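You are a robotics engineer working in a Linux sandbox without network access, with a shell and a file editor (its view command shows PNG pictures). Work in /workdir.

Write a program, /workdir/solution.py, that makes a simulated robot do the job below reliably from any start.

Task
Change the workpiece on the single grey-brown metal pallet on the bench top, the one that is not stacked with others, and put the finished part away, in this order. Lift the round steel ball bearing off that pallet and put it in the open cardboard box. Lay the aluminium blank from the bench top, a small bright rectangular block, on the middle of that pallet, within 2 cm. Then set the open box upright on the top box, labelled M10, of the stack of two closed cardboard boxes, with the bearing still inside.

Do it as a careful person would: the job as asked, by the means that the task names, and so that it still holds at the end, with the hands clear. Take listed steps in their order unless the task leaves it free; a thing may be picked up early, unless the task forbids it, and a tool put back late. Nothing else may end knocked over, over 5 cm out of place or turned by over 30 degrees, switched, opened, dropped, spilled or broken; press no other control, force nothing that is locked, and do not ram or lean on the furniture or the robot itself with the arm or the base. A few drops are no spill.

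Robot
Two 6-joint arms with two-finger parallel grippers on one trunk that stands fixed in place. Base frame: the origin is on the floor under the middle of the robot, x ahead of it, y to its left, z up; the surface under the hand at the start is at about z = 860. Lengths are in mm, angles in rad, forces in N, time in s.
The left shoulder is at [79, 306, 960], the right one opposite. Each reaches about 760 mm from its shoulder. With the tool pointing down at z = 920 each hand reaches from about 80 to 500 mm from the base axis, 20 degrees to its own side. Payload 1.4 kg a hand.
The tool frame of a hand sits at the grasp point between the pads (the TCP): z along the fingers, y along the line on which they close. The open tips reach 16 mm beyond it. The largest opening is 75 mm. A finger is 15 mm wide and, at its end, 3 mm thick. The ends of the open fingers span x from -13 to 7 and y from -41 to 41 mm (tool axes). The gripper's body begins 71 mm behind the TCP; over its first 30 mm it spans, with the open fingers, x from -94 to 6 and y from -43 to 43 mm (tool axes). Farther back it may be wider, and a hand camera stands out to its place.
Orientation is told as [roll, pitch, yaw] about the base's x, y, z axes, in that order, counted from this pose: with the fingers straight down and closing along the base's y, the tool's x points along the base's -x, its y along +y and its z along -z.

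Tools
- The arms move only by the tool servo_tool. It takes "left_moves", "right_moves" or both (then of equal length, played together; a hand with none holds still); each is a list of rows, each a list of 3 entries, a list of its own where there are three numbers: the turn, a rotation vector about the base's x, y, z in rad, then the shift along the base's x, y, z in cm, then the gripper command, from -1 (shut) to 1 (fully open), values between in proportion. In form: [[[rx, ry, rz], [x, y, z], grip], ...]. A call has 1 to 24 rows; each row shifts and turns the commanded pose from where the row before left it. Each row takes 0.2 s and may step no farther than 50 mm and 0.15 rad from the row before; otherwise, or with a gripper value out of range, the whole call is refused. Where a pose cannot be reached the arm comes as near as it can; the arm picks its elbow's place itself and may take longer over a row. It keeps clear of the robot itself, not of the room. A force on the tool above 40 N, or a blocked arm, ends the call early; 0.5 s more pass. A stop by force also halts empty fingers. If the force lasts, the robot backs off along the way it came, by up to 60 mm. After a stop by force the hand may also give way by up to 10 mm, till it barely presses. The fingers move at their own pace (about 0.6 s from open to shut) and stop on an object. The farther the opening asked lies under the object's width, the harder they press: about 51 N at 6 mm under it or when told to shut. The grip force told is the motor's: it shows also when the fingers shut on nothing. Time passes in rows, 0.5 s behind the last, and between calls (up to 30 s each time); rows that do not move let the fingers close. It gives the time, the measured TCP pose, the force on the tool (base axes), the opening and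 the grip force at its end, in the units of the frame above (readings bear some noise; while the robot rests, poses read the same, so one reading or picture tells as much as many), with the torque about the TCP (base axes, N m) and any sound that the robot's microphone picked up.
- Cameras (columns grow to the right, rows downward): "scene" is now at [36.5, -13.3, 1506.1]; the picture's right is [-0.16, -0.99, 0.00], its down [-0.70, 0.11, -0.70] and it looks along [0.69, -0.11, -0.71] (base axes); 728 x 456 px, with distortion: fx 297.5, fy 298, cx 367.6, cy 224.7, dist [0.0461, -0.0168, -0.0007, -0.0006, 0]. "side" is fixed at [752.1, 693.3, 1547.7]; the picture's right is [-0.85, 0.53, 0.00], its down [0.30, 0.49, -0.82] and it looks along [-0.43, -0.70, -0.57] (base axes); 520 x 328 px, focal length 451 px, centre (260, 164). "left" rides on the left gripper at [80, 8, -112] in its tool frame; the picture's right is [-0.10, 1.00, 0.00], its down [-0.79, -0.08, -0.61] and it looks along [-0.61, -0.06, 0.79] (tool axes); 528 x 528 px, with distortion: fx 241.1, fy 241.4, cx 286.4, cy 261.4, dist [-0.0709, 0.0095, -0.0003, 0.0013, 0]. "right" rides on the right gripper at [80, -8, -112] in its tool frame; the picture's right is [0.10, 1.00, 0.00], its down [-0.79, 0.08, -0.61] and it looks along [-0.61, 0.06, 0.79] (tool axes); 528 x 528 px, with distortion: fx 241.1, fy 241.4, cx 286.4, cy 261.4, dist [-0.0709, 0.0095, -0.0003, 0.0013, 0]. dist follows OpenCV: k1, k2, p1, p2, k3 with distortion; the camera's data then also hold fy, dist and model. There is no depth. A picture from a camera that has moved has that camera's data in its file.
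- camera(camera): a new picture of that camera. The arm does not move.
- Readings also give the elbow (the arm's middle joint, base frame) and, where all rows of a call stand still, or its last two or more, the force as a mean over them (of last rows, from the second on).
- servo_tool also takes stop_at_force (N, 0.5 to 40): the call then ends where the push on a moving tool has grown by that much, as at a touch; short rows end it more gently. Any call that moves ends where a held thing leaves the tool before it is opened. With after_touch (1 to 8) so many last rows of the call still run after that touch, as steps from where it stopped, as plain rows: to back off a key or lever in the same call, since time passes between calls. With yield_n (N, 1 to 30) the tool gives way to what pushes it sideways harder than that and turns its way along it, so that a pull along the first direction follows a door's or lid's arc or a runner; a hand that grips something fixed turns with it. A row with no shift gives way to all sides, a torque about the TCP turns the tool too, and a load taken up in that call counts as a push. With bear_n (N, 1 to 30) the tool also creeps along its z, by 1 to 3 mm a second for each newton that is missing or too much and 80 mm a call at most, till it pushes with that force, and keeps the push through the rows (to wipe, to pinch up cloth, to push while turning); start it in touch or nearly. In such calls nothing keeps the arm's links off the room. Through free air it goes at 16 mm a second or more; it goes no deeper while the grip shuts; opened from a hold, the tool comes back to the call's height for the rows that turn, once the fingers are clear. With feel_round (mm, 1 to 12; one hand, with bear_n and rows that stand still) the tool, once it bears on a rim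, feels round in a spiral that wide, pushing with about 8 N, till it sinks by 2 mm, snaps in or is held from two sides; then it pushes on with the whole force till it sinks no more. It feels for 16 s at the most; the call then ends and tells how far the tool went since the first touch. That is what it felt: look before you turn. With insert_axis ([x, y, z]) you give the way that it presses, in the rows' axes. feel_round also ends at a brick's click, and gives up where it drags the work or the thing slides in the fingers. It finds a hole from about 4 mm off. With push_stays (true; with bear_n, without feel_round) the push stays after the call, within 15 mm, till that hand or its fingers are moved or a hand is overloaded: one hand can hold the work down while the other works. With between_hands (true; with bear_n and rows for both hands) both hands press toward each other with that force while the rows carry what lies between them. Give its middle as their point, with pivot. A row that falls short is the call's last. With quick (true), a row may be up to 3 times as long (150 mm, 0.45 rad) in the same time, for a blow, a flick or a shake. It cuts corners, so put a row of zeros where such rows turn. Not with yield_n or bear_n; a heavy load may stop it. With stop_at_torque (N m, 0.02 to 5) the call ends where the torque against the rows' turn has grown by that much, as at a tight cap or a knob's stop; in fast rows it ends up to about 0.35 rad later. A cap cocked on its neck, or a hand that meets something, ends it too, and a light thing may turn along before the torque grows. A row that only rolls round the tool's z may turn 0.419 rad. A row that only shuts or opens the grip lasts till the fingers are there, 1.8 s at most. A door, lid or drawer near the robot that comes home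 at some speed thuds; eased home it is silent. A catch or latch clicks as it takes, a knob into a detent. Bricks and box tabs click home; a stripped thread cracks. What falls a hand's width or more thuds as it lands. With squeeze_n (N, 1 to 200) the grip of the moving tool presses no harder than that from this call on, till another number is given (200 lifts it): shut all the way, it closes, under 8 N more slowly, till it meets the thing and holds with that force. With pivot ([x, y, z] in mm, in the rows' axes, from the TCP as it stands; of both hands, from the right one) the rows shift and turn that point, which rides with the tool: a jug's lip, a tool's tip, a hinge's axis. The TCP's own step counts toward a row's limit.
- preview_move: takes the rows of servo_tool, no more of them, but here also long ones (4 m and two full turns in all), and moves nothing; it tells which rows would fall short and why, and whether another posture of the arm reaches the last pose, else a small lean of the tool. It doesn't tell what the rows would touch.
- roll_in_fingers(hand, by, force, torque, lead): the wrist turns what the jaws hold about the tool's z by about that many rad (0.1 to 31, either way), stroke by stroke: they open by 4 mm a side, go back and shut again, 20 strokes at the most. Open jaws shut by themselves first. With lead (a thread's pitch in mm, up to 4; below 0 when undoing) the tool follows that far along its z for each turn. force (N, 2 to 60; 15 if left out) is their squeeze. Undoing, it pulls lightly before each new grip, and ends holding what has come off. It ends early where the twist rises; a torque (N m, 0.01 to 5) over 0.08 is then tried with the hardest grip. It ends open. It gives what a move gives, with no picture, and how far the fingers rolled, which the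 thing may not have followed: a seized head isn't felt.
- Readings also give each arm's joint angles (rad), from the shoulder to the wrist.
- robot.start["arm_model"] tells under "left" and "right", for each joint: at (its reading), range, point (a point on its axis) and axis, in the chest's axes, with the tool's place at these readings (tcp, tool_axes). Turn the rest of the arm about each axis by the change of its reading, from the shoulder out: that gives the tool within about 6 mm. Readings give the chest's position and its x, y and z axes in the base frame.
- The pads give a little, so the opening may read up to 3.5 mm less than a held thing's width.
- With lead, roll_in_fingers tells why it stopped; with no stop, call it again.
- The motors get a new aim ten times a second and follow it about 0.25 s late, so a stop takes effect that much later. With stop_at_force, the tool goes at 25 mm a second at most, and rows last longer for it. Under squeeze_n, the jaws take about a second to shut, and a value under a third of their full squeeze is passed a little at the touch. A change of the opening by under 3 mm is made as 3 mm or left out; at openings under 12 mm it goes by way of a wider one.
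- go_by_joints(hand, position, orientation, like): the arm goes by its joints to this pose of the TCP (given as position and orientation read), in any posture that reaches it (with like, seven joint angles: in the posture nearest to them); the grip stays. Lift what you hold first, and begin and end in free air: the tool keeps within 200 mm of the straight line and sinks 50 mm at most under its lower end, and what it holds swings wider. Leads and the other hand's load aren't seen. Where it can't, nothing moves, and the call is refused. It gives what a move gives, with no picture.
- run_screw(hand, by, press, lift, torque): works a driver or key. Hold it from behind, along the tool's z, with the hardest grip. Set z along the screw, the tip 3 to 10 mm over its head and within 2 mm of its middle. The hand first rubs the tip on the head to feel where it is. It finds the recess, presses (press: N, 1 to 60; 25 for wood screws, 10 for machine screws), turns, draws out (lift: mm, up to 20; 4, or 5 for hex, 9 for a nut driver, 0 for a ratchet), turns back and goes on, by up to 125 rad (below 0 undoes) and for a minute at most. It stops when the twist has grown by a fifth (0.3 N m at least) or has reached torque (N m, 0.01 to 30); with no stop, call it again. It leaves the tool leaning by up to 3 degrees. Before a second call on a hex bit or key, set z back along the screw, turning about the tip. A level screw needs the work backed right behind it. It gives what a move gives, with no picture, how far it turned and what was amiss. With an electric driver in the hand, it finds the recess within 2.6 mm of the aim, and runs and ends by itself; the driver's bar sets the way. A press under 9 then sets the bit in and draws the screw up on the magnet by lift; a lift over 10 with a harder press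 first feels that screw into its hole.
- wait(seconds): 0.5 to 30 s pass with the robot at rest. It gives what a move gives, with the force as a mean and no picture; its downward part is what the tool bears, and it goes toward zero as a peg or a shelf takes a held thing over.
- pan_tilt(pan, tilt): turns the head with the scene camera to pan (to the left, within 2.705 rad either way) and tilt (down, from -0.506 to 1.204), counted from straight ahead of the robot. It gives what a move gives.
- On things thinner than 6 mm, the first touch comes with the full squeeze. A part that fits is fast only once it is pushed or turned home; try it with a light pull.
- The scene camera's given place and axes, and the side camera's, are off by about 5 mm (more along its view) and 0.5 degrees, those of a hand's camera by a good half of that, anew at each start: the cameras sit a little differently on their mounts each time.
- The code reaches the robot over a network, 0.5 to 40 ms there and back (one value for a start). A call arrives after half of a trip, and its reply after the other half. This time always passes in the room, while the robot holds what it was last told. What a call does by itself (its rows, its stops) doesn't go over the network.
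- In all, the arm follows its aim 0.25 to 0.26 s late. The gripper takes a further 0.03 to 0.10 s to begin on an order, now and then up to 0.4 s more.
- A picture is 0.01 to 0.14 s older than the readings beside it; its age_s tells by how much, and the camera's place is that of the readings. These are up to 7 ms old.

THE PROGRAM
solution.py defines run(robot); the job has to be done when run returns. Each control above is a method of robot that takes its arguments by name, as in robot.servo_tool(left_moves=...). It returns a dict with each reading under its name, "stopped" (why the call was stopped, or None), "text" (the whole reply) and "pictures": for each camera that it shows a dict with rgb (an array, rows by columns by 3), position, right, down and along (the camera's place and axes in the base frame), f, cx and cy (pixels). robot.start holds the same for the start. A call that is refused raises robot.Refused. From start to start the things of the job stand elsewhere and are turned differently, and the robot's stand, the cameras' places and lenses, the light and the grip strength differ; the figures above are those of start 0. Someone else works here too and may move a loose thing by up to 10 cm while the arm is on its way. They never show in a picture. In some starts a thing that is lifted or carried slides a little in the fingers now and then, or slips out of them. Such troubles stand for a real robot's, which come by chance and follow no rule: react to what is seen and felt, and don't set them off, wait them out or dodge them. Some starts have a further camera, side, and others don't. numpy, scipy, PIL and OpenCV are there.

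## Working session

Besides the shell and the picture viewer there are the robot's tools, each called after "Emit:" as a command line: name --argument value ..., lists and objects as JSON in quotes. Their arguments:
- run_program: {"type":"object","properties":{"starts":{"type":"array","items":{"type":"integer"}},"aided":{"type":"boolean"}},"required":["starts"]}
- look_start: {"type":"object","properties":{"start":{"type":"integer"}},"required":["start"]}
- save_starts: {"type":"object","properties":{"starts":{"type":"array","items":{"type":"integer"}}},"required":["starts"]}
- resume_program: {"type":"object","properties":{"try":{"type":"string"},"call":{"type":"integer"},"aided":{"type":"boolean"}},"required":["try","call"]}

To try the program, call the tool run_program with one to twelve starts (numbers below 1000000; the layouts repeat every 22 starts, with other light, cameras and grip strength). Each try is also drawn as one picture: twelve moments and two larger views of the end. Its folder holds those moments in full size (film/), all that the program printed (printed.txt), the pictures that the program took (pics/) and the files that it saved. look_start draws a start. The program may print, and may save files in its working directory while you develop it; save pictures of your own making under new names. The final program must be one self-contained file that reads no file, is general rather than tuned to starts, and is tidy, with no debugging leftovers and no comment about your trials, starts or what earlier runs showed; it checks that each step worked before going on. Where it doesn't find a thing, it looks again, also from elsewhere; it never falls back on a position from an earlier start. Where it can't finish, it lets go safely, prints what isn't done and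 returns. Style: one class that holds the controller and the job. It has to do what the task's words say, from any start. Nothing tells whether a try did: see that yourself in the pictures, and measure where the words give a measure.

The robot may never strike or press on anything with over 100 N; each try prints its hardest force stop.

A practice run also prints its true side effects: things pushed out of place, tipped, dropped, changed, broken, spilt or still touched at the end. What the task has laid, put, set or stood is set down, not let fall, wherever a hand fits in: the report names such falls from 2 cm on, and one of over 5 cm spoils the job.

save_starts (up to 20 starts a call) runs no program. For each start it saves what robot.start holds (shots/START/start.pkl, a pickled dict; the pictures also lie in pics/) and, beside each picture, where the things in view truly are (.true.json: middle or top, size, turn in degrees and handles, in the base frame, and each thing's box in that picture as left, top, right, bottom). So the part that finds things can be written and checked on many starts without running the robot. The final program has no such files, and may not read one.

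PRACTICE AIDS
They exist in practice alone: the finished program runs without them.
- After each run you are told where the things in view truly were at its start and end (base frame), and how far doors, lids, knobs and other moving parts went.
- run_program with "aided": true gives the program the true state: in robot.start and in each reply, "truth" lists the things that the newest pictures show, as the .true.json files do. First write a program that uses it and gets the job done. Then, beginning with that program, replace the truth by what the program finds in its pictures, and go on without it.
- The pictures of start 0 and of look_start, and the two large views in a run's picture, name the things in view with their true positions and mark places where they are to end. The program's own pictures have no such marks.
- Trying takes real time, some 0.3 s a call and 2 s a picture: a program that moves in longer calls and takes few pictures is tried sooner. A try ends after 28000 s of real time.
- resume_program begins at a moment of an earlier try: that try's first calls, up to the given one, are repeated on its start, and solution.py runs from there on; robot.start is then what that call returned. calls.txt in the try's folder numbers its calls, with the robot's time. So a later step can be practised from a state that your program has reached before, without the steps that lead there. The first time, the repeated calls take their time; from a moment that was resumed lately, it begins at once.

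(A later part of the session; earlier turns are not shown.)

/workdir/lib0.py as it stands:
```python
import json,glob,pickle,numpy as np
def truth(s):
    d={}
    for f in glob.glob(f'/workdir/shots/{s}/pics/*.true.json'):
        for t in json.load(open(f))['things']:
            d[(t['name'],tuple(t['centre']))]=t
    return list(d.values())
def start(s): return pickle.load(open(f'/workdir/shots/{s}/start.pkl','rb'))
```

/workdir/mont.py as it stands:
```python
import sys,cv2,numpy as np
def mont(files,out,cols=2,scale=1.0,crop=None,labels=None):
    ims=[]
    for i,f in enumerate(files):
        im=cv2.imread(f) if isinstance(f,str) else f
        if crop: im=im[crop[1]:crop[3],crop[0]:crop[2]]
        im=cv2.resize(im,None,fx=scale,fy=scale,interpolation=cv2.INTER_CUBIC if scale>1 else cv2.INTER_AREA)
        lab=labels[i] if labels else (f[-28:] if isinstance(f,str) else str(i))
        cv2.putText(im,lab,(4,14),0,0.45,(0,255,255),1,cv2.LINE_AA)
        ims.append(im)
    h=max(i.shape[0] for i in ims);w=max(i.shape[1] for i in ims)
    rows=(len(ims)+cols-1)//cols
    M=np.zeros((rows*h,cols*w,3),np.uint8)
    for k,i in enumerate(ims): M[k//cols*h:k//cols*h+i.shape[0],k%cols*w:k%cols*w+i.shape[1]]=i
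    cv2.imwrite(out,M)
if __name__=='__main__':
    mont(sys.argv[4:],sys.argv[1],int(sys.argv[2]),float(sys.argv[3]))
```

View /workdir/v/a.png

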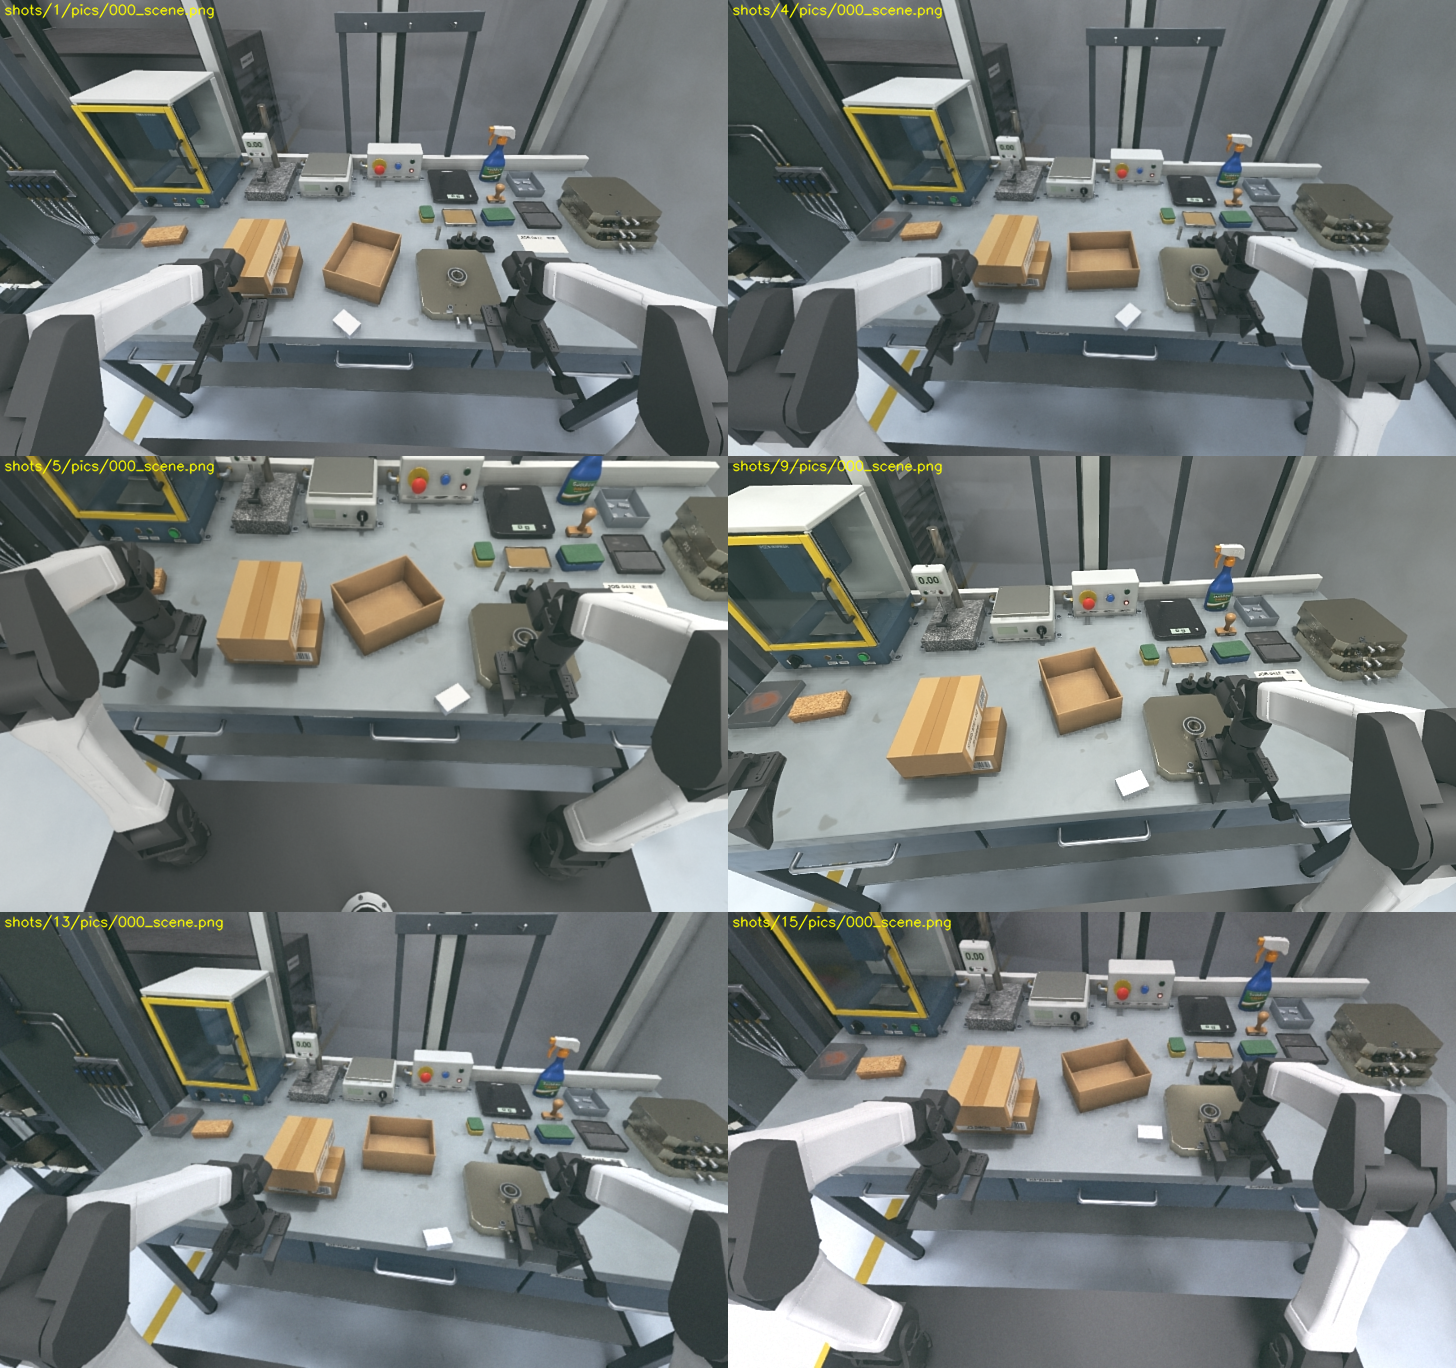

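View /workdir/v/b.png

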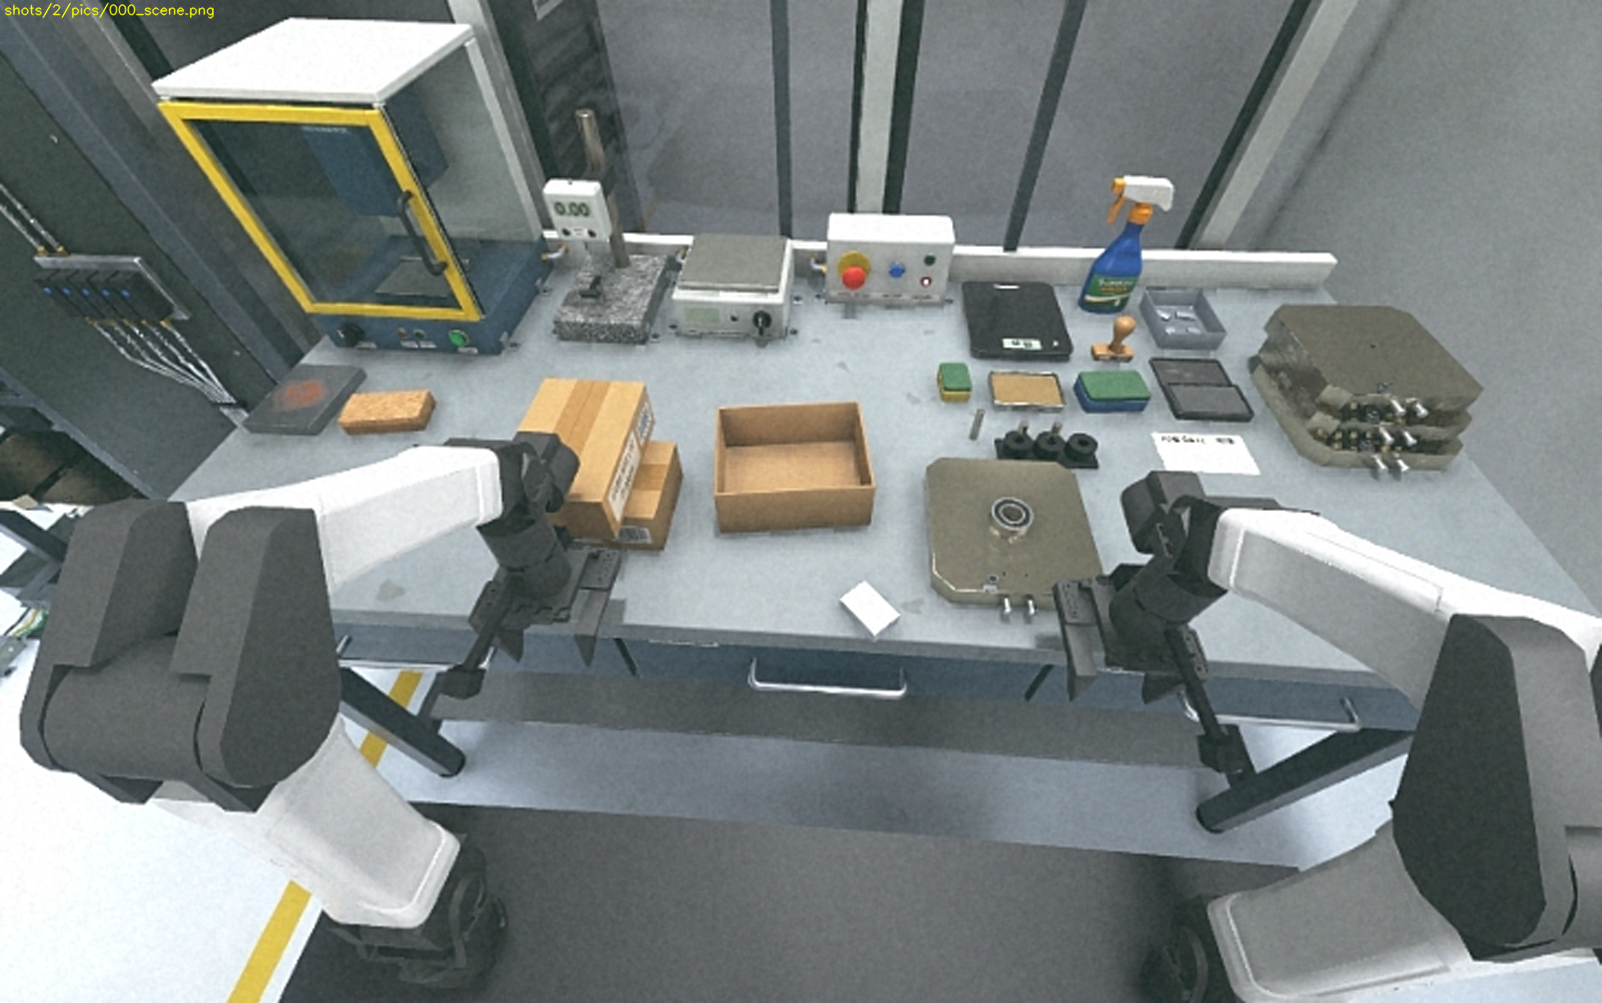

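View /workdir/v/c.png

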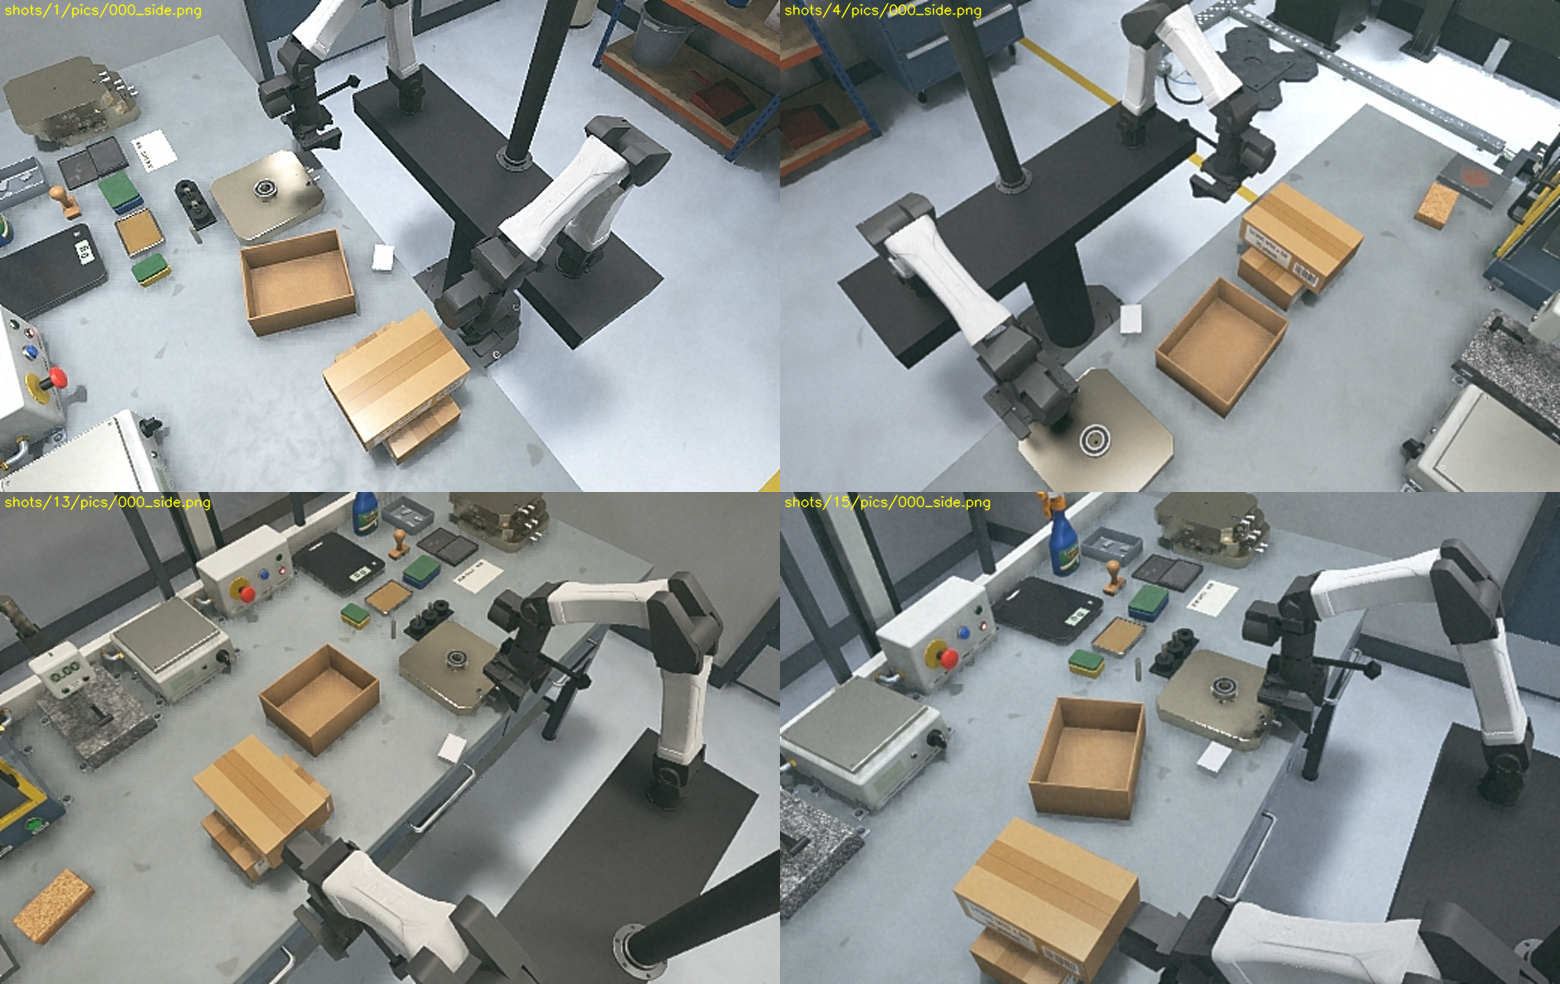

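```bash
cd /workdir; cat > kin0.py <<'E'
import numpy as np
from scipy.spatial.transform import Rotation as Rot
from lib0 import *
np.set_printoptions(precision=3,suppress=True,linewidth=160)
def fk(m,q):
    P=np.array(m['point'],float);A=np.array(m['axis'],float);t=np.array(m['tcp'],float);R=np.array(m['tool_axes']).T.copy()
    for i in range(7):
        if i==2: continue
        r=Rot.from_rotvec(A[i]/np.linalg.norm(A[i])*(q[i]-m['at'][i])).as_matrix()
        c=P[i].copy()
        P[i+1:]=(P[i+1:]-c)@r.T+c;A[i+1:]=A[i+1:]@r.T;t=r@(t-c)+c;R=r@R
    return P,A,t,R
if __name__=='__main__':
  for s in (0,9):
    st=start(s)
    for h in('left','right'):
        m=st['arm_model'][h]
        P,A,t,R=fk(m,[0,0,0,np.pi/2,np.pi/2,np.pi/2,0])
        print(s,h);print(np.c_[P,A]);print(t,R.ravel())
E
python3 kin0.py
python3 -c "
from lib0 import *
for s in (0,4):
  for t in sorted(truth(s),key=lambda t:t['name']): print(s,t['name'],t['centre'],t.get('size'),t.get('yaw'))
for s in range(0,40,3):
  st=start(s); print(s,[(c,p['rgb'].shape[:2],p['f'],p['cx'],p['cy'],p.get('model')) for c,p in st['pictures'].items()])
"
```

```text
0 left
[[ 60.    300.    -40.9     0.      0.     -1.   ]
 [ 80.028 299.995  -0.      0.      1.      0.   ]
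 [ 80.028 299.995  -0.      0.      0.      0.   ]
 [ 79.975 299.992 263.948   0.      1.      0.   ]
 [324.972 299.955 324.033   0.      1.      0.   ]
 [364.428 299.96  249.982   1.     -0.     -0.   ]
 [324.967 299.932 214.725  -0.     -0.      1.   ]]
[280.894 299.934  83.736] [-1.  0.  0.  0.  1.  0.  0.  0. -1.]
0 right
[[  60.    -300.     -40.9      0.       0.       1.   ]
 [  80.    -299.963    0.      -0.       1.       0.   ]
 [  80.    -299.963    0.       0.       0.       0.   ]
 [  79.954 -299.978  263.98    -0.       1.      -0.   ]
 [ 324.992 -300.01   324.086   -0.       1.       0.   ]
 [ 364.457 -300.035  250.107   -1.      -0.      -0.   ]
 [ 324.997 -299.97   214.784    0.      -0.      -1.   ]]
[ 281.004 -299.986   83.78 ] [-1. -0.  0. -0.  1. -0. -0. -0. -1.]
9 left
[[ 60.    300.    -40.9     0.      0.     -1.   ]
 [ 80.042 299.954   0.      0.      1.      0.   ]
 [ 80.042 299.954   0.      0.      0.      0.   ]
 [ 79.998 300.009 263.977   0.      1.     -0.   ]
 [324.934 299.977 324.009   0.      1.     -0.   ]
 [364.497 299.983 249.991   1.     -0.      0.   ]
 [325.007 300.01  214.708   0.     -0.      1.   ]]
[280.971 300.003  83.685] [-1. -0. -0. -0.  1.  0. -0.  0. -1.]
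9 right
[[  60.    -300.     -40.9      0.       0.       1.   ]
 [  80.    -299.988    0.       0.       1.       0.   ]
 [  80.    -299.988    0.       0.       0.       0.   ]
 [  79.947 -299.983  263.966    0.       1.       0.   ]
 [ 324.937 -299.98   324.028    0.       1.       0.   ]
 [ 364.413 -300.055  249.982   -1.       0.      -0.   ]
 [ 324.918 -300.039  214.72     0.      -0.      -1.   ]]
[ 280.956 -300.023   83.699] [-1.  0.  0.  0.  1. -0. -0. -0. -1.]
0 aluminium blank [365.0, -88.0, 870.0] [60.0, 40.0, 20.0] -3.0
0 ball bearing [470.0, -320.0, 899.0] [52.0, 52.0, 15.0] 0.0
0 dowel block [620.0, -400.0, 875.0] [140.0, 50.0, 30.0] -90.0
0 dowel pin [620.0, -355.0, 895.0] [12.0, 12.0, 55.0] 0.0
0 dowel pin [620.0, -400.0, 895.0] [12.0, 12.0, 55.0] 0.0
0 dowel pin [650.0, -300.0, 887.0] [12.0, 12.0, 55.0] 0.0
0 left bench drawer [483.0, 453.0, 711.0] None None
0 marker start button [782.0, 530.0, 900.0] None None
0 middle bench drawer [483.0, -100.0, 711.0] None None
0 packing box [544.0, -12.0, 900.0] [200.0, 160.0, 80.0] -27.0
0 pallet [461.0, -320.0, 876.0] [233.0, 200.0, 32.0] 0.0
0 right bench drawer [483.0, -653.0, 711.0] None None
0 sanding block [630.0, 580.0, 875.0] [110.0, 62.0, 30.0] -80.0
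0 steel plate [655.0, 720.0, 870.0] [140.0, 100.0, 20.0] 0.0
0 stud box [480.0, 220.0, 965.0] [200.0, 130.0, 70.0] 0.0
0 stud box [480.0, 220.0, 895.0] [200.0, 130.0, 70.0] 90.0
4 aluminium blank [437.0, -64.0, 870.0] [60.0, 40.0, 20.0] 137.0
4 ball bearing [570.0, -270.0, 899.0] [52.0, 52.0, 15.0] 0.0
4 dowel block [720.0, -350.0, 875.0] [140.0, 50.0, 30.0] -90.0
4 dowel pin [720.0, -305.0, 895.0] [12.0, 12.0, 55.0] 0.0
4 dowel pin [720.0, -350.0, 895.0] [12.0, 12.0, 55.0] 0.0
4 dowel pin [750.0, -250.0, 887.0] [12.0, 12.0, 55.0] 0.0
4 job card [740.0, -580.0, 860.0] [127.0, 76.0, 0.0] -90.0
4 left bench drawer [583.0, 503.0, 711.0] None None
4 middle bench drawer [583.0, -50.0, 711.0] None None
4 packing box [607.0, 11.0, 900.0] [200.0, 160.0, 80.0] 96.0
4 pallet [561.0, -270.0, 876.0] [233.0, 200.0, 32.0] 0.0
4 right bench drawer [583.0, -603.0, 711.0] None None
4 stud box [580.0, 270.0, 965.0] [200.0, 130.0, 70.0] 0.0
4 stud box [580.0, 270.0, 895.0] [200.0, 130.0, 70.0] 90.0
0 [('scene', (456, 728), 297.5, 367.6, 224.7, 'radial'), ('right', (528, 528), 241.1, 286.4, 261.4, 'radial'), ('left', (528, 528), 241.1, 286.4, 261.4, 'radial'), ('side', (328, 520), 450.6, 260.0, 164.0, None)]
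3 [('scene', (456, 728), 296.8, 367.6, 224.7, 'radial'), ('right', (528, 528), 241.1, 286.4, 261.4, 'radial'), ('left', (528, 528), 241.1, 286.4, 261.4, 'radial'), ('side', (328, 520), 352.9, 260.0, 164.0, None)]
6 [('scene', (456, 728), 363.8, 367.6, 224.7, 'radial'), ('right', (528, 528), 241.1, 286.4, 261.4, 'radial'), ('left', (528, 528), 241.1, 286.4, 261.4, 'radial'), ('side', (328, 520), 345.2, 260.0, 164.0, None)]
9 [('scene', (456, 728), 320.7, 367.6, 224.7, 'radial'), ('right', (528, 528), 241.1, 286.4, 261.4, 'radial'), ('left', (528, 528), 241.1, 286.4, 261.4, 'radial'), ('side', (328, 520), 450.6, 260.0, 164.0, None)]
12 [('scene', (456, 728), 321.0, 367.6, 224.7, 'radial'), ('right', (528, 528), 241.1, 286.4, 261.4, 'radial'), ('left', (528, 528), 241.1, 286.4, 261.4, 'radial'), ('side', (328, 520), 407.8, 260.0, 164.0, None)]
15 [('scene', (456, 728), 317.5, 367.6, 224.7, 'radial'), ('right', (528, 528), 241.1, 286.4, 261.4, 'radial'), ('left', (528, 528), 241.1, 286.4, 261.4, 'radial'), ('side', (328, 520), 415.1, 260.0, 164.0, None)]
18 [('scene', (456, 728), 331.9, 367.6, 224.7, 'radial'), ('right', (528, 528), 241.1, 286.4, 261.4, 'radial'), ('left', (528, 528), 241.1, 286.4, 261.4, 'radial'), ('side', (328, 520), 374.7, 260.0, 164.0, None)]
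21 [('scene', (456, 728), 275.5, 367.6, 224.7, 'radial'), ('right', (528, 528), 241.1, 286.4, 261.4, 'radial'), ('left', (528, 528), 241.1, 286.4, 261.4, 'radial'), ('side', (328, 520), 365.8, 260.0, 164.0, None)]
24 [('scene', (456, 728), 283.5, 367.6, 224.7, 'radial'), ('right', (528, 528), 241.1, 286.4, 261.4, 'radial'), ('left', (528, 528), 241.1, 286.4, 261.4, 'radial'), ('side', (328, 520), 444.0, 260.0, 164.0, None)]
27 [('scene', (456, 728), 313.4, 367.6, 224.7, 'radial'), ('right', (528, 528), 241.1, 286.4, 261.4, 'radial'), ('left', (528, 528), 241.1, 286.4, 261.4, 'radial'), ('side', (328, 520), 309.2, 260.0, 164.0, None)]
30 [('scene', (456, 728), 324.2, 367.6, 224.7, 'radial'), ('right', (528, 528), 241.1, 286.4, 261.4, 'radial'), ('left', (528, 528), 241.1, 286.4, 261.4, 'radial'), ('side', (328, 520), 373.1, 260.0, 164.0, None)]
33 [('scene', (456, 728), 356.7, 367.6, 224.7, 'radial'), ('right', (528, 528), 241.1, 286.4, 261.4, 'radial'), ('left', (528, 528), 241.1, 286.4, 261.4, 'radial'), ('side', (328, 520), 425.1, 260.0, 164.0, None)]
36 [('scene', (456, 728), 302.8, 367.6, 224.7, 'radial'), ('right', (528, 528), 241.1, 286.4, 261.4, 'radial'), ('left', (528, 528), 241.1, 286.4, 261.4, 'radial'), ('side', (328, 520), 335.9, 260.0, 164.0, None)]
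39 [('scene', (456, 728), 314.8, 367.6, 224.7, 'radial'), ('right', (528, 528), 241.1, 286.4, 261.4, 'radial'), ('left', (528, 528), 241.1, 286.4, 261.4, 'radial'), ('side', (328, 520), 343.6, 260.0, 164.0, None)]
```

```bash
cd /workdir; mkdir -p dev; cat > dev/base.py <<'E'
import numpy as np, cv2, pickle, time
from scipy.spatial.transform import Rotation as Rot
np.set_printoptions(precision=2,suppress=True,linewidth=170)
R0=np.diag([-1.,1,-1])
def rx(a): c,s=np.cos(a),np.sin(a); return np.array([[1,0,0],[0,c,-s],[0,s,c]])
def ry(a): c,s=np.cos(a),np.sin(a); return np.array([[c,0,s],[0,1,0],[-s,0,c]])
def rz(a): c,s=np.cos(a),np.sin(a); return np.array([[c,-s,0],[s,c,0],[0,0,1]])
def tool(head,tilt=0.,side=0.): return rz(np.radians(head))@rx(np.radians(side))@ry(-np.radians(tilt))@R0
def ik(hand,p,R):
    W=np.asarray(p,float)+R@np.array([-44,0,-166.3])-np.array([60,300 if hand=='left' else -300,960])
    a=np.arctan2(W[1],W[0]); M=rz(-a)@R@R0
    b=np.arcsin(np.clip(-M[1,2],-1,1)); t=np.arctan2(M[0,2],M[2,2]); c=np.arctan2(M[1,0],M[1,1])
    r=np.hypot(W[0],W[1])-20+74*np.sin(t); z=W[2]+74*np.cos(t)
    d=np.hypot(r,z); L1,L2=264,252.24
    g=np.arccos(np.clip((d*d-L1*L1-L2*L2)/(2*L1*L2),-1,1))
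    s=np.arctan2(r,z)-np.arctan2(L2*np.sin(g),L1+L2*np.cos(g)); e=g+0.2402
    return np.array([a,s,e,np.pi+t-s-e,b,c]),d
class Dev:
    def __init__(s,robot):
        s.r=robot; s.last=robot.start; s.grip={'left':1.,'right':1.}; s.log=[]; s.n=0
    def pose(s,h,rep=None):
        rep=rep or s.last
        return np.array(rep[h+'_position'],float),Rot.from_euler('xyz',rep[h+'_orientation']).as_matrix()@R0
    def keep(s,rep,tag=''):
        s.last=rep; s.log.append((tag,rep)); return rep
    def rows(s,h,dp,dr,step=30,rstep=0.12,n=None):
        n=n or int(max(1,np.ceil(np.linalg.norm(dp)/step),np.ceil(np.linalg.norm(dr)/rstep)))
        return [[list(map(float,np.asarray(dr)/n)),list(map(float,np.asarray(dp)/n/10)),s.grip[h]] for _ in range(n)]
    def err(s,h,p,R):
        p0,Ra=s.pose(h); return np.asarray(p,float)-p0,Rot.from_matrix(R@Ra.T).as_rotvec()
    def go(s,h,p,R,step=30,its=1,**k):
        for it in range(its):
            dp,dr=s.err(h,p,R); rows=s.rows(h,dp,dr,step)
            for i in range(0,len(rows),24):
                rep=s.keep(s.r.servo_tool(**{h+'_moves':rows[i:i+24]},**k),'go')
            dp,dr=s.err(h,p,R)
            print('go',h,np.asarray(p,float),'err',dp,np.degrees(dr),'F',rep[h+'_ft_force'],'t',rep['clock'],rep['stopped'],'d',round(ik(h,p,R)[1]))
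        return rep
    def pic(s,c,tag=''):
        rep=s.keep(s.r.camera(camera=c),'pic '+c+' '+tag); return rep
    def setgrip(s,h,g,**k):
        s.grip[h]=g; rep=s.keep(s.r.servo_tool(**{h+'_moves':[[[0,0,0],[0,0,0],g]]},**k),'grip')
        print('grip',h,g,rep[h+'_gripper_width'],rep[h+'_grip_force'],rep['clock']); return rep
    def save(s): pickle.dump(s.log,open('log.pkl','wb'))
E
cat > dev/ex1.py <<'E'
def run(robot):
    d=Dev(robot)
    try:
        for h in('left','right'):
            p,R=d.pose(h); print(ik(h,p,R),robot.start[h+'_joint angles'])
        p,R=d.pose('right'); rep=d.go('right',p+[0,0,100],R); print(rep['text']); print(list(rep),list(rep['pictures']))
        for k in range(2):
            rep=d.keep(robot.servo_tool(right_moves=[[[0,0,0],[0,0,0],1]])); print('zero',rep['right_position'],rep['right_orientation'],rep['clock'])
        for k in range(4):
            rep=d.keep(robot.servo_tool(right_moves=[[[0,0,0],[0,0,.2],1]])); print('up2',rep['right_position'],rep['right_orientation'],rep['right_ft_force'])
        for k in range(6):
            rep=d.keep(robot.servo_tool(right_moves=[[[0,0,0],[0,0,-.2],1]])); print('dn2',rep['right_position'],rep['right_orientation'],rep['right_ft_force'])
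        p,R=d.pose('left'); d.go('left',p+[-60,0,0],R); d.go('left',p+[-100,30,180],tool(0,15))
        d.go('right',[250,-450,1000],tool(-30,0),its=2)
        d.go('left',[250,500,1060],tool(30,10),its=2)
        rep=d.keep(robot.pan_tilt(pan=0,tilt=0.9)); print(list(rep['pictures'])); rep=d.pic('scene'); print(rep['text'])
        # right hand views
        for p,R in [([420,-320,1000],tool(0,10)),([450,-320,960],tool(0,10)),([465,-320,930],tool(0,0)),([465,-320,990],tool(0,25)),([440,-280,990],tool(45,10)),([440,-280,990],tool(-45,10)),
                    ([365,-88,1000],tool(0,0)),([365,-88,930],tool(0,0)),([365,-88,930],tool(60,0)),([365,-88,930],tool(60,20)),([440,-60,1040],tool(35,20)),([500,-40,1020],tool(35,35))]:
            d.go('right',p,R,its=2); d.pic('right')
        d.go('right',[380,-60,1060],tool(40,10)); d.pic('side'); 
        d.go('right',[250,-450,1060],tool(-30,10))
        for p,R in [([380,300,1100],tool(-20,25)),([420,120,1090],tool(-27,35)),([530,80,1040],tool(-27,45)),([560,60,1000],tool(-27,45)),([480,130,1120],tool(0,45))]:
            d.go('left',p,R,its=2); d.pic('left')
        d.pic('side')
        # look at the left gripper with the right camera
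        d.go('left',[400,50,1100],tool(0,20),its=2)
        d.go('right',[330,-130,1060],tool(70,45),its=2); d.pic('right','grip')
        d.go('left',[400,50,1100],tool(-90,15),its=2); d.pic('right','grip')
        d.setgrip('left',-1); d.pic('right','grip'); d.pic('left','shut'); d.pic('scene')
    finally:
        d.save()
E
cat dev/base.py dev/ex1.py > solution.py
```

```text
(no output)
```

Emit:
run_program --starts '[0]' --aided true

```text
start 0: the program crashed; ended at 19 s after 21 calls; force stops 0; side effects: none; picture: runs/003_start0/film.png
truly, at the start (base frame, mm): ball bearing middle [470.0, -320.0, 899.0], turned 0.0 degrees; packing box middle [544.0, -12.0, 900.0], turned -27.0 degrees; aluminium blank middle [365.0, -88.0, 870.0], turned -3.0 degrees; pallet middle [461.0, -320.0, 876.0], turned 0.0 degrees; stud box middle [480.0, 220.0, 965.0], turned 0.0 degrees; left bench drawer middle [483.0, 453.0, 711.0], slid to 0.0 (shut 0.0, open 380.0); stud box middle [480.0, 220.0, 895.0], turned 90.0 degrees; sanding block middle [630.0, 580.0, 875.0], turned -80.0 degrees; middle bench drawer middle [483.0, -100.0, 711.0], slid to 0.0 (shut 0.0, open 380.0); dowel pin middle [620.0, -355.0, 895.0], turned 0.0 degrees; dowel pin middle [620.0, -400.0, 895.0], turned 0.0 degrees; dowel block middle [620.0, -400.0, 875.0], turned -90.0 degrees; dowel pin middle [650.0, -300.0, 887.0], turned 0.0 degrees; steel plate middle [655.0, 720.0, 870.0], turned 0.0 degrees; marker start button middle [782.0, 530.0, 900.0], slid to -0.0 (shut 0.0, open 4.0); right bench drawer middle [483.0, -653.0, 711.0], slid to 0.0 (shut 0.0, open 380.0)
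truly, at the end (base frame, mm): ball bearing middle [470.0, -320.0, 899.0], turned 0.0 degrees; packing box middle [544.0, -12.0, 900.0], turned -27.0 degrees; aluminium blank middle [365.0, -88.0, 870.0], turned -3.0 degrees; pallet middle [461.0, -320.0, 876.0], turned 0.0 degrees; stud box middle [480.0, 220.0, 965.0], turned 0.0 degrees; dowel pin middle [620.0, -400.0, 895.0], turned 0.0 degrees; dowel block middle [620.0, -400.0, 875.0], turned -90.0 degrees; dowel pin middle [620.0, -355.0, 895.0], turned 0.0 degrees; stud box middle [480.0, 220.0, 895.0], turned 90.0 degrees; right bench drawer middle [483.0, -653.0, 711.0], slid to 0.0 (shut 0.0, open 380.0); left bench drawer middle [483.0, 453.0, 711.0], slid to 0.0 (shut 0.0, open 380.0); sanding block middle [630.0, 580.0, 875.0], turned -80.0 degrees; dowel pin middle [650.0, -300.0, 887.0], turned 0.0 degrees
truly, parts that move: left bench drawer slides from 0 (shut) to 380 (open) mm: 0 at the start, 0 to 0 on the way, 0 at the end; middle bench drawer slides from 0 (shut) to 380 (open) mm: 0 at the start, 0 to 0 on the way, 0 at the end; marker start button slides from 0 (shut) to 4 (open) mm: -0 at the start, -0 to -0 on the way, -0 at the end; right bench drawer slides from 0 (shut) to 380 (open) mm: 0 at the start, 0 to 0 on the way, 0 at the end
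ight_orientation', 'right_ft_force', 'right_wrist_torque', 'right_gripper_width', 'right_grip_force', 'right_joint angles', 'right_elbow', "right joints allow a turn about the tool's z of", 'chest position', 'chest axes', 'head pan, tilt', 'truth', 'pictures'] []
zero [305.6, -297.6, 980.4] [0.007, 0.009, 0.009] 2.1
zero [305.6, -297.6, 980.4] [0.007, 0.009, 0.009] 2.8
up2 [305.4, -297.8, 982.6] [0.007, 0.011, 0.009] [0.0, -0.2, -1.4]
up2 [305.4, -298.1, 984.2] [0.007, 0.009, 0.007] [0.3, -0.3, -1.8]
up2 [305.7, -298.2, 986.2] [0.007, 0.009, 0.007] [0.4, 0.5, -0.9]
up2 [306.1, -297.8, 988.3] [0.007, 0.007, 0.009] [-1.1, -0.1, -1.8]
dn2 [306.5, -297.8, 988.1] [0.007, 0.005, 0.009] [1.6, 0.2, 0.0]
dn2 [307.3, -297.6, 987.5] [0.007, 0.002, 0.009] [2.2, 0.5, 2.0]
dn2 [306.6, -297.9, 985.6] [0.007, 0.002, 0.009] [4.4, 0.7, 2.8]
dn2 [306.9, -297.8, 984.3] [0.007, 0.0, 0.009] [3.2, 0.9, 1.6]
dn2 [307.4, -298.1, 982.7] [0.007, 0.0, 0.007] [2.7, 0.4, 2.2]
dn2 [307.4, -297.4, 980.7] [0.007, -0.002, 0.009] [4.3, 0.2, 2.2]
go left [314.9 406.7 890.7] err [-1.8  1.2  0.8] [ 0.06 -0.29 -0.17] F [4.6, 1.0, 0.1] t 10.9 None d 345
go left [ 274.9  436.7 1070.7] err [0.8 0.1 3.1] [-0.11 -0.62 -0.03] F [-1.0, -3.1, -3.2] t 12.8 None d 416
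go right [ 250. -450. 1000.] err [ 0.1 -0.2  1.5] [0.39 0.44 0.08] F [-4.1, 4.5, -2.4] t 14.5 None d 386
go right [ 250. -450. 1000.] err [ 0.7  0.  -0.1] [ 0.1  -0.06  0.19] F [-1.9, 1.7, -2.1] t 15.3 None d 386
go left [ 250.  500. 1060.] err [ 1.8  1.3 -2.7] [-0.31  0.78  0.69] F [-2.9, -4.4, -5.6] t 16.9 None d 430
go left [ 250.  500. 1060.] err [-0.5 -0.9 -0.9] [0.05 0.26 0.12] F [0.0, 0.6, -0.6] t 17.6 None d 430
[]
taken
Traceback (most recent call last):
  File "solution.py", line 64, in run
    d.go('right',p,R,its=2); d.pic('right')
    ~~~~^^^^^^^^^^^^^^^^^^^
  File "solution.py", line 33, in go
    dp,dr=s.err(h,p,R); rows=s.rows(h,dp,dr,step)
          ~~~~~^^^^^^^
  File "solution.py", line 30, in err
    p0,Ra=s.pose(h); return np.asarray(p,float)-p0,Rot.from_matrix(R@Ra.T).as_rotvec()
          ~~~~~~^^^
  File "solution.py", line 23, in pose
    return np.array(rep[h+'_position'],float),Rot.from_euler('xyz',rep[h+'_orientation']).as_matrix()@R0
                    ~~~^^^^^^^^^^^^^^^
KeyError: 'right_position'
```

```bash
cd /workdir; head -c 1800 runs/003_start0/printed.txt; ls runs/003_start0 runs/003_start0/pics; cat runs/003_start0/calls.txt | head -5
sed -i "s/s.last=rep; s.log.append((tag,rep)); return rep/s.last={**s.last,**rep}; s.log.append((tag,{**s.last,'pictures':rep.get('pictures',{})})); return rep/" dev/base.py; cat dev/base.py dev/ex1.py > solution.py
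```

```text
(array([ 0.29,  0.45,  1.64,  1.07, -0.  , -0.29]), np.float64(395.75851260202137)) [-0.288, 0.447, 0.0, 1.635, 1.072, 1.571, -0.293]
(array([0.  , 0.14, 2.07, 0.93, 0.01, 0.01]), np.float64(315.9161815484259)) [0.003, 0.138, 0.0, 2.065, 0.934, 1.564, -0.005]
go right [ 306.4 -298.3  984.8] err [ 1.  -0.7  4.5] [ 0.01 -0.92 -0.  ] F [-1.4, 0.0, -2.7] t 1.4 None d 378
clock: 1.4
left_position: [374.9, 406.7, 890.7]
left_orientation: [-0.004, 0.011, -0.005]
left_ft_force: [-0.7, -0.7, -0.1]
left_wrist_torque: [-0.02, -0.01, 0.01]
left_gripper_width: 75.1
left_grip_force: 0.1
left_joint angles: [-0.288, 0.447, 0.0, 1.635, 1.072, 1.571, -0.293]
left_elbow: [189.1, 337.9, 1197.9]
right_position: [305.4, -297.6, 980.3]
right_orientation: [0.007, 0.011, 0.009]
right_ft_force: [-1.4, 0.0, -2.7]
right_wrist_torque: [-0.01, -0.06, -0.01]
right_gripper_width: 75.1
right_grip_force: 0.2
right_joint angles: [0.005, 0.073, 0.0, 1.749, 1.328, 1.564, -0.003]
right_elbow: [100.1, -300.1, 1223.0]
right joints allow a turn about the tool's z of: [2.094, -2.094]
chest position: [-0.1, 0.1, 960.0]
chest axes: [[1.0, 0.0, 0.0], [0.0, 1.0, 0.0], [0.0, 0.0, 1.0]]
head pan, tilt: [-0.161, 0.791]
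['stopped', 'text', 'clock', 'left_position', 'left_orientation', 'left_ft_force', 'left_wrist_torque', 'left_gripper_width', 'left_grip_force', 'left_joint angles', 'left_elbow', 'right_position', 'right_orientation', 'right_ft_force', 'right_wrist_torque', 'right_gripper_width', 'right_grip_force', 'right_joint angles', 'right_elbow', "right joints allow a turn about the tool's z of", 'chest position', 'chest axes', 'head pan, tilt', 'truth', 'pictures'] []
zero [305.6, -297.6, 980.4] [0.007, 0.009, 0.009] 2.1
zero [305.6, -297.6, 980.4] [0.007, 0.009, 0.009] 2.8
up2 [305.4, -297.8, 982.6] [0.007, 0.0runs/003_start0:
calls.txt
film
film.png
log.pkl
pics
printed.txt
solution.py

runs/003_start0/pics:
000_left.json
000_left.png
000_right.json
000_right.png
000_scene.json
000_scene.png
000_side.json
000_side.png
024_scene.json
024_scene.png
1 1.4 s servo_tool
2 2.1 s servo_tool
3 2.8 s servo_tool
4 3.5 s servo_tool
5 4.2 s servo_tool
```

Emit:
run_program --starts '[0]' --aided true

```text
start 0: the program ran to its end; ended at 75 s after 88 calls; force stops 0; side effects: none; picture: runs/004_start0/film.png
truly, at the start (base frame, mm): ball bearing middle [470.0, -320.0, 899.0], turned 0.0 degrees; packing box middle [544.0, -12.0, 900.0], turned -27.0 degrees; aluminium blank middle [365.0, -88.0, 870.0], turned -3.0 degrees; pallet middle [461.0, -320.0, 876.0], turned 0.0 degrees; stud box middle [480.0, 220.0, 965.0], turned 0.0 degrees; left bench drawer middle [483.0, 453.0, 711.0], slid to 0.0 (shut 0.0, open 380.0); stud box middle [480.0, 220.0, 895.0], turned 90.0 degrees; sanding block middle [630.0, 580.0, 875.0], turned -80.0 degrees; middle bench drawer middle [483.0, -100.0, 711.0], slid to 0.0 (shut 0.0, open 380.0); dowel pin middle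 [620.0, -355.0, 895.0], turned 0.0 degrees; dowel pin middle [620.0, -400.0, 895.0], turned 0.0 degrees; dowel block middle [620.0, -400.0, 875.0], turned -90.0 degrees; dowel pin middle [650.0, -300.0, 887.0], turned 0.0 degrees; steel plate middle [655.0, 720.0, 870.0], turned 0.0 degrees; marker start button middle [782.0, 530.0, 900.0], slid to -0.0 (shut 0.0, open 4.0); right bench drawer middle [483.0, -653.0, 711.0], slid to 0.0 (shut 0.0, open 380.0)
truly, at the end (base frame, mm): ball bearing middle [470.0, -320.0, 899.0], turned 0.0 degrees; packing box middle [544.0, -12.0, 900.0], turned -27.0 degrees; aluminium blank middle [365.0, -88.0, 870.0], turned -3.0 degrees; pallet middle [461.0, -320.0, 876.0], turned 0.0 degrees; stud box middle [480.0, 220.0, 965.0], turned 0.0 degrees; stud box middle [480.0, 220.0, 895.0], turned 90.0 degrees; middle bench drawer middle [483.0, -100.0, 711.0], slid to 0.0 (shut 0.0, open 380.0); dowel pin middle [650.0, -300.0, 887.0], turned 0.0 degrees; dowel pin middle [620.0, -355.0, 895.0], turned 0.0 degrees; dowel pin middle [620.0, -400.0, 895.0], turned 0.0 degrees; dowel block middle [620.0, -400.0, 875.0], turned -90.0 degrees
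truly, parts that move: left bench drawer slides from 0 (shut) to 380 (open) mm: 0 at the start, 0 to 0 on the way, 0 at the end; middle bench drawer slides from 0 (shut) to 380 (open) mm: 0 at the start, 0 to 0 on the way, 0 at the end; marker start button slides from 0 (shut) to 4 (open) mm: -0 at the start, -0 to -0 on the way, -0 at the end; right bench drawer slides from 0 (shut) to 380 (open) mm: 0 at the start, 0 to 0 on the way, 0 at the end; heater switch turns from 0 (shut) to 90 (open) degrees: 0 at the start, 0 to 0 on the way, 0 at the end; gauge lifting handle slides from 0 (shut) to 42 (open) mm: -0 at the start, -0 to -0 on the way, -0 at the end; cell stop button slides from 0 (shut) to 6 (open) mm: 0 at the start, 0 to 0 on the way, 0 at the end
e d 379
go right [365. -88. 930.] err [-1.2 -0.2 -2.2] [-0.41  0.42  0.19] F [-1.2, -1.1, -0.4] t 43.4 None d 379
go right [ 440.  -60. 1040.] err [ 2.2 -1.1 -2.5] [-0.88  0.5  -0.86] F [-8.8, -5.0, -4.6] t 45.0 None d 504
go right [ 440.  -60. 1040.] err [-0.1  0.  -0.1] [-0.02 -0.16  0.07] F [-3.3, -2.0, -2.9] t 45.7 None d 504
go right [ 500.  -40. 1020.] err [-2.3  1.2  5.4] [ 0.9  -0.97  0.87] F [9.3, 5.8, 4.2] t 46.8 None d 481
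go right [ 500.  -40. 1020.] err [0.5 0.3 3.2] [-0.03 -0.36 -0.06] F [6.5, 3.5, 2.8] t 47.5 None d 481
go right [ 380.  -60. 1060.] err [-30.6  -3.7   4.9] [-5.16  6.25  0.98] F [-4.7, -5.9, -5.5] t 48.9 None d 514
go right [ 250. -450. 1060.] err [ 2.3 -3.4  4.3] [ 0.18 -0.47  0.26] F [-2.8, 3.1, -3.6] t 52.4 None d 411
go left [ 380.  300. 1100.] err [ 3.3 -2.6  2. ] [-0.27 -0.77 -0.98] F [-5.8, 0.8, -5.7] t 54.8 None d 448
go left [ 380.  300. 1100.] err [-1.5 -0.2  0.2] [0.03 0.09 0.11] F [3.4, 0.7, 1.9] t 55.6 None d 448
go left [ 420.  120. 1090.] err [ 1.5 -0.3 -1.8] [-0.2   0.12  0.85] F [-3.8, 2.7, -4.1] t 57.6 None d 450
go left [ 420.  120. 1090.] err [-1.3  2.2 -3. ] [0.66 0.57 0.16] F [-3.9, 2.4, -2.8] t 58.3 None d 450
go left [ 530.   80. 1040.] err [ 1.3 -1.6  3.4] [-0.55 -0.65 -0.9 ] F [-0.1, -1.3, 0.2] t 60.0 None d 457
go left [ 530.   80. 1040.] err [-1.2  0.5  0.9] [ 0.22 -0.01 -0.1 ] F [-2.8, 0.2, -2.1] t 60.8 None d 457
go left [ 560.   60. 1000.] err [ 1.5 -3.6  0.1] [ 0.06 -0.06  0.07] F [-9.0, 4.2, -3.4] t 61.7 None d 463
go left [ 560.   60. 1000.] err [-3.2  1.6 -4.2] [0.31 0.78 0.25] F [-6.6, 3.6, -3.7] t 62.4 None d 463
go left [ 480.  130. 1120.] err [-2.4  3.1  7.3] [-0.37 -0.88  0.21] F [3.4, -0.4, 0.7] t 64.2 None d 475
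go left [ 480.  130. 1120.] err [1.  0.9 0.9] [ 0.16 -0.08  0.05] F [7.6, -2.2, 5.9] t 65.0 None d 475
go left [ 400.   50. 1100.] err [-32.5 -37.2 -13.5] [-0.09 11.68  0.06] F [-2.1, 2.2, -2.6] t 66.1 None d 531
go left [ 400.   50. 1100.] err [-30.6 -35.1 -11.4] [ 0.2  11.23 -0.01] F [1.3, 0.1, 1.3] t 66.8 None d 531
go right [ 330. -130. 1060.] err [0.9 2.1 2.7] [ 0.46 -0.78  0.62] F [-3.2, -1.2, -3.7] t 70.5 None d 368
go right [ 330. -130. 1060.] err [-0.1  0.2  0.2] [-0.06 -0.06 -0.27] F [-3.1, 0.0, -2.3] t 71.3 None d 368
go left [ 400.   50. 1100.] err [-19.2 -25.5  -7. ] [  9.26   9.05 -64.74] F [-0.9, 0.0, -0.2] t 72.8 None d 548
go left [ 400.   50. 1100.] err [-17.2 -22.7  -3.3] [  8.54   8.11 -58.06] F [-1.9, 1.7, -1.3] t 73.7 None d 548
grip left -1 0.0 37.4 74.9
```

```bash
cd /workdir; ls runs/004_start0/pics/*.png | tr '\n' ' '; python3 mont.py v/a.png 4 0.75 $(ls runs/004_start0/pics/*_right.png | sed -n 2,13p); python3 mont.py v/b.png 4 0.75 $(ls runs/004_start0/pics/*_left.png | sed -n '2,$p') $(ls runs/004_start0/pics/*_right.png | sed -n '14,$p')
```

```text
runs/004_start0/pics/000_left.png runs/004_start0/pics/000_right.png runs/004_start0/pics/000_scene.png runs/004_start0/pics/000_side.png runs/004_start0/pics/024_scene.png runs/004_start0/pics/027_right.png runs/004_start0/pics/030_right.png runs/004_start0/pics/034_right.png runs/004_start0/pics/037_right.png runs/004_start0/pics/041_right.png runs/004_start0/pics/044_right.png runs/004_start0/pics/048_right.png runs/004_start0/pics/051_right.png runs/004_start0/pics/055_right.png runs/004_start0/pics/058_right.png runs/004_start0/pics/061_right.png runs/004_start0/pics/065_right.png runs/004_start0/pics/067_side.png runs/004_start0/pics/072_left.png runs/004_start0/pics/076_left.png runs/004_start0/pics/079_left.png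 runs/004_start0/pics/082_left.png runs/004_start0/pics/086_left.png runs/004_start0/pics/087_side.png runs/004_start0/pics/093_right.png runs/004_start0/pics/096_right.png runs/004_start0/pics/098_right.png runs/004_start0/pics/099_left.png runs/004_start0/pics/100_scene.png 
```

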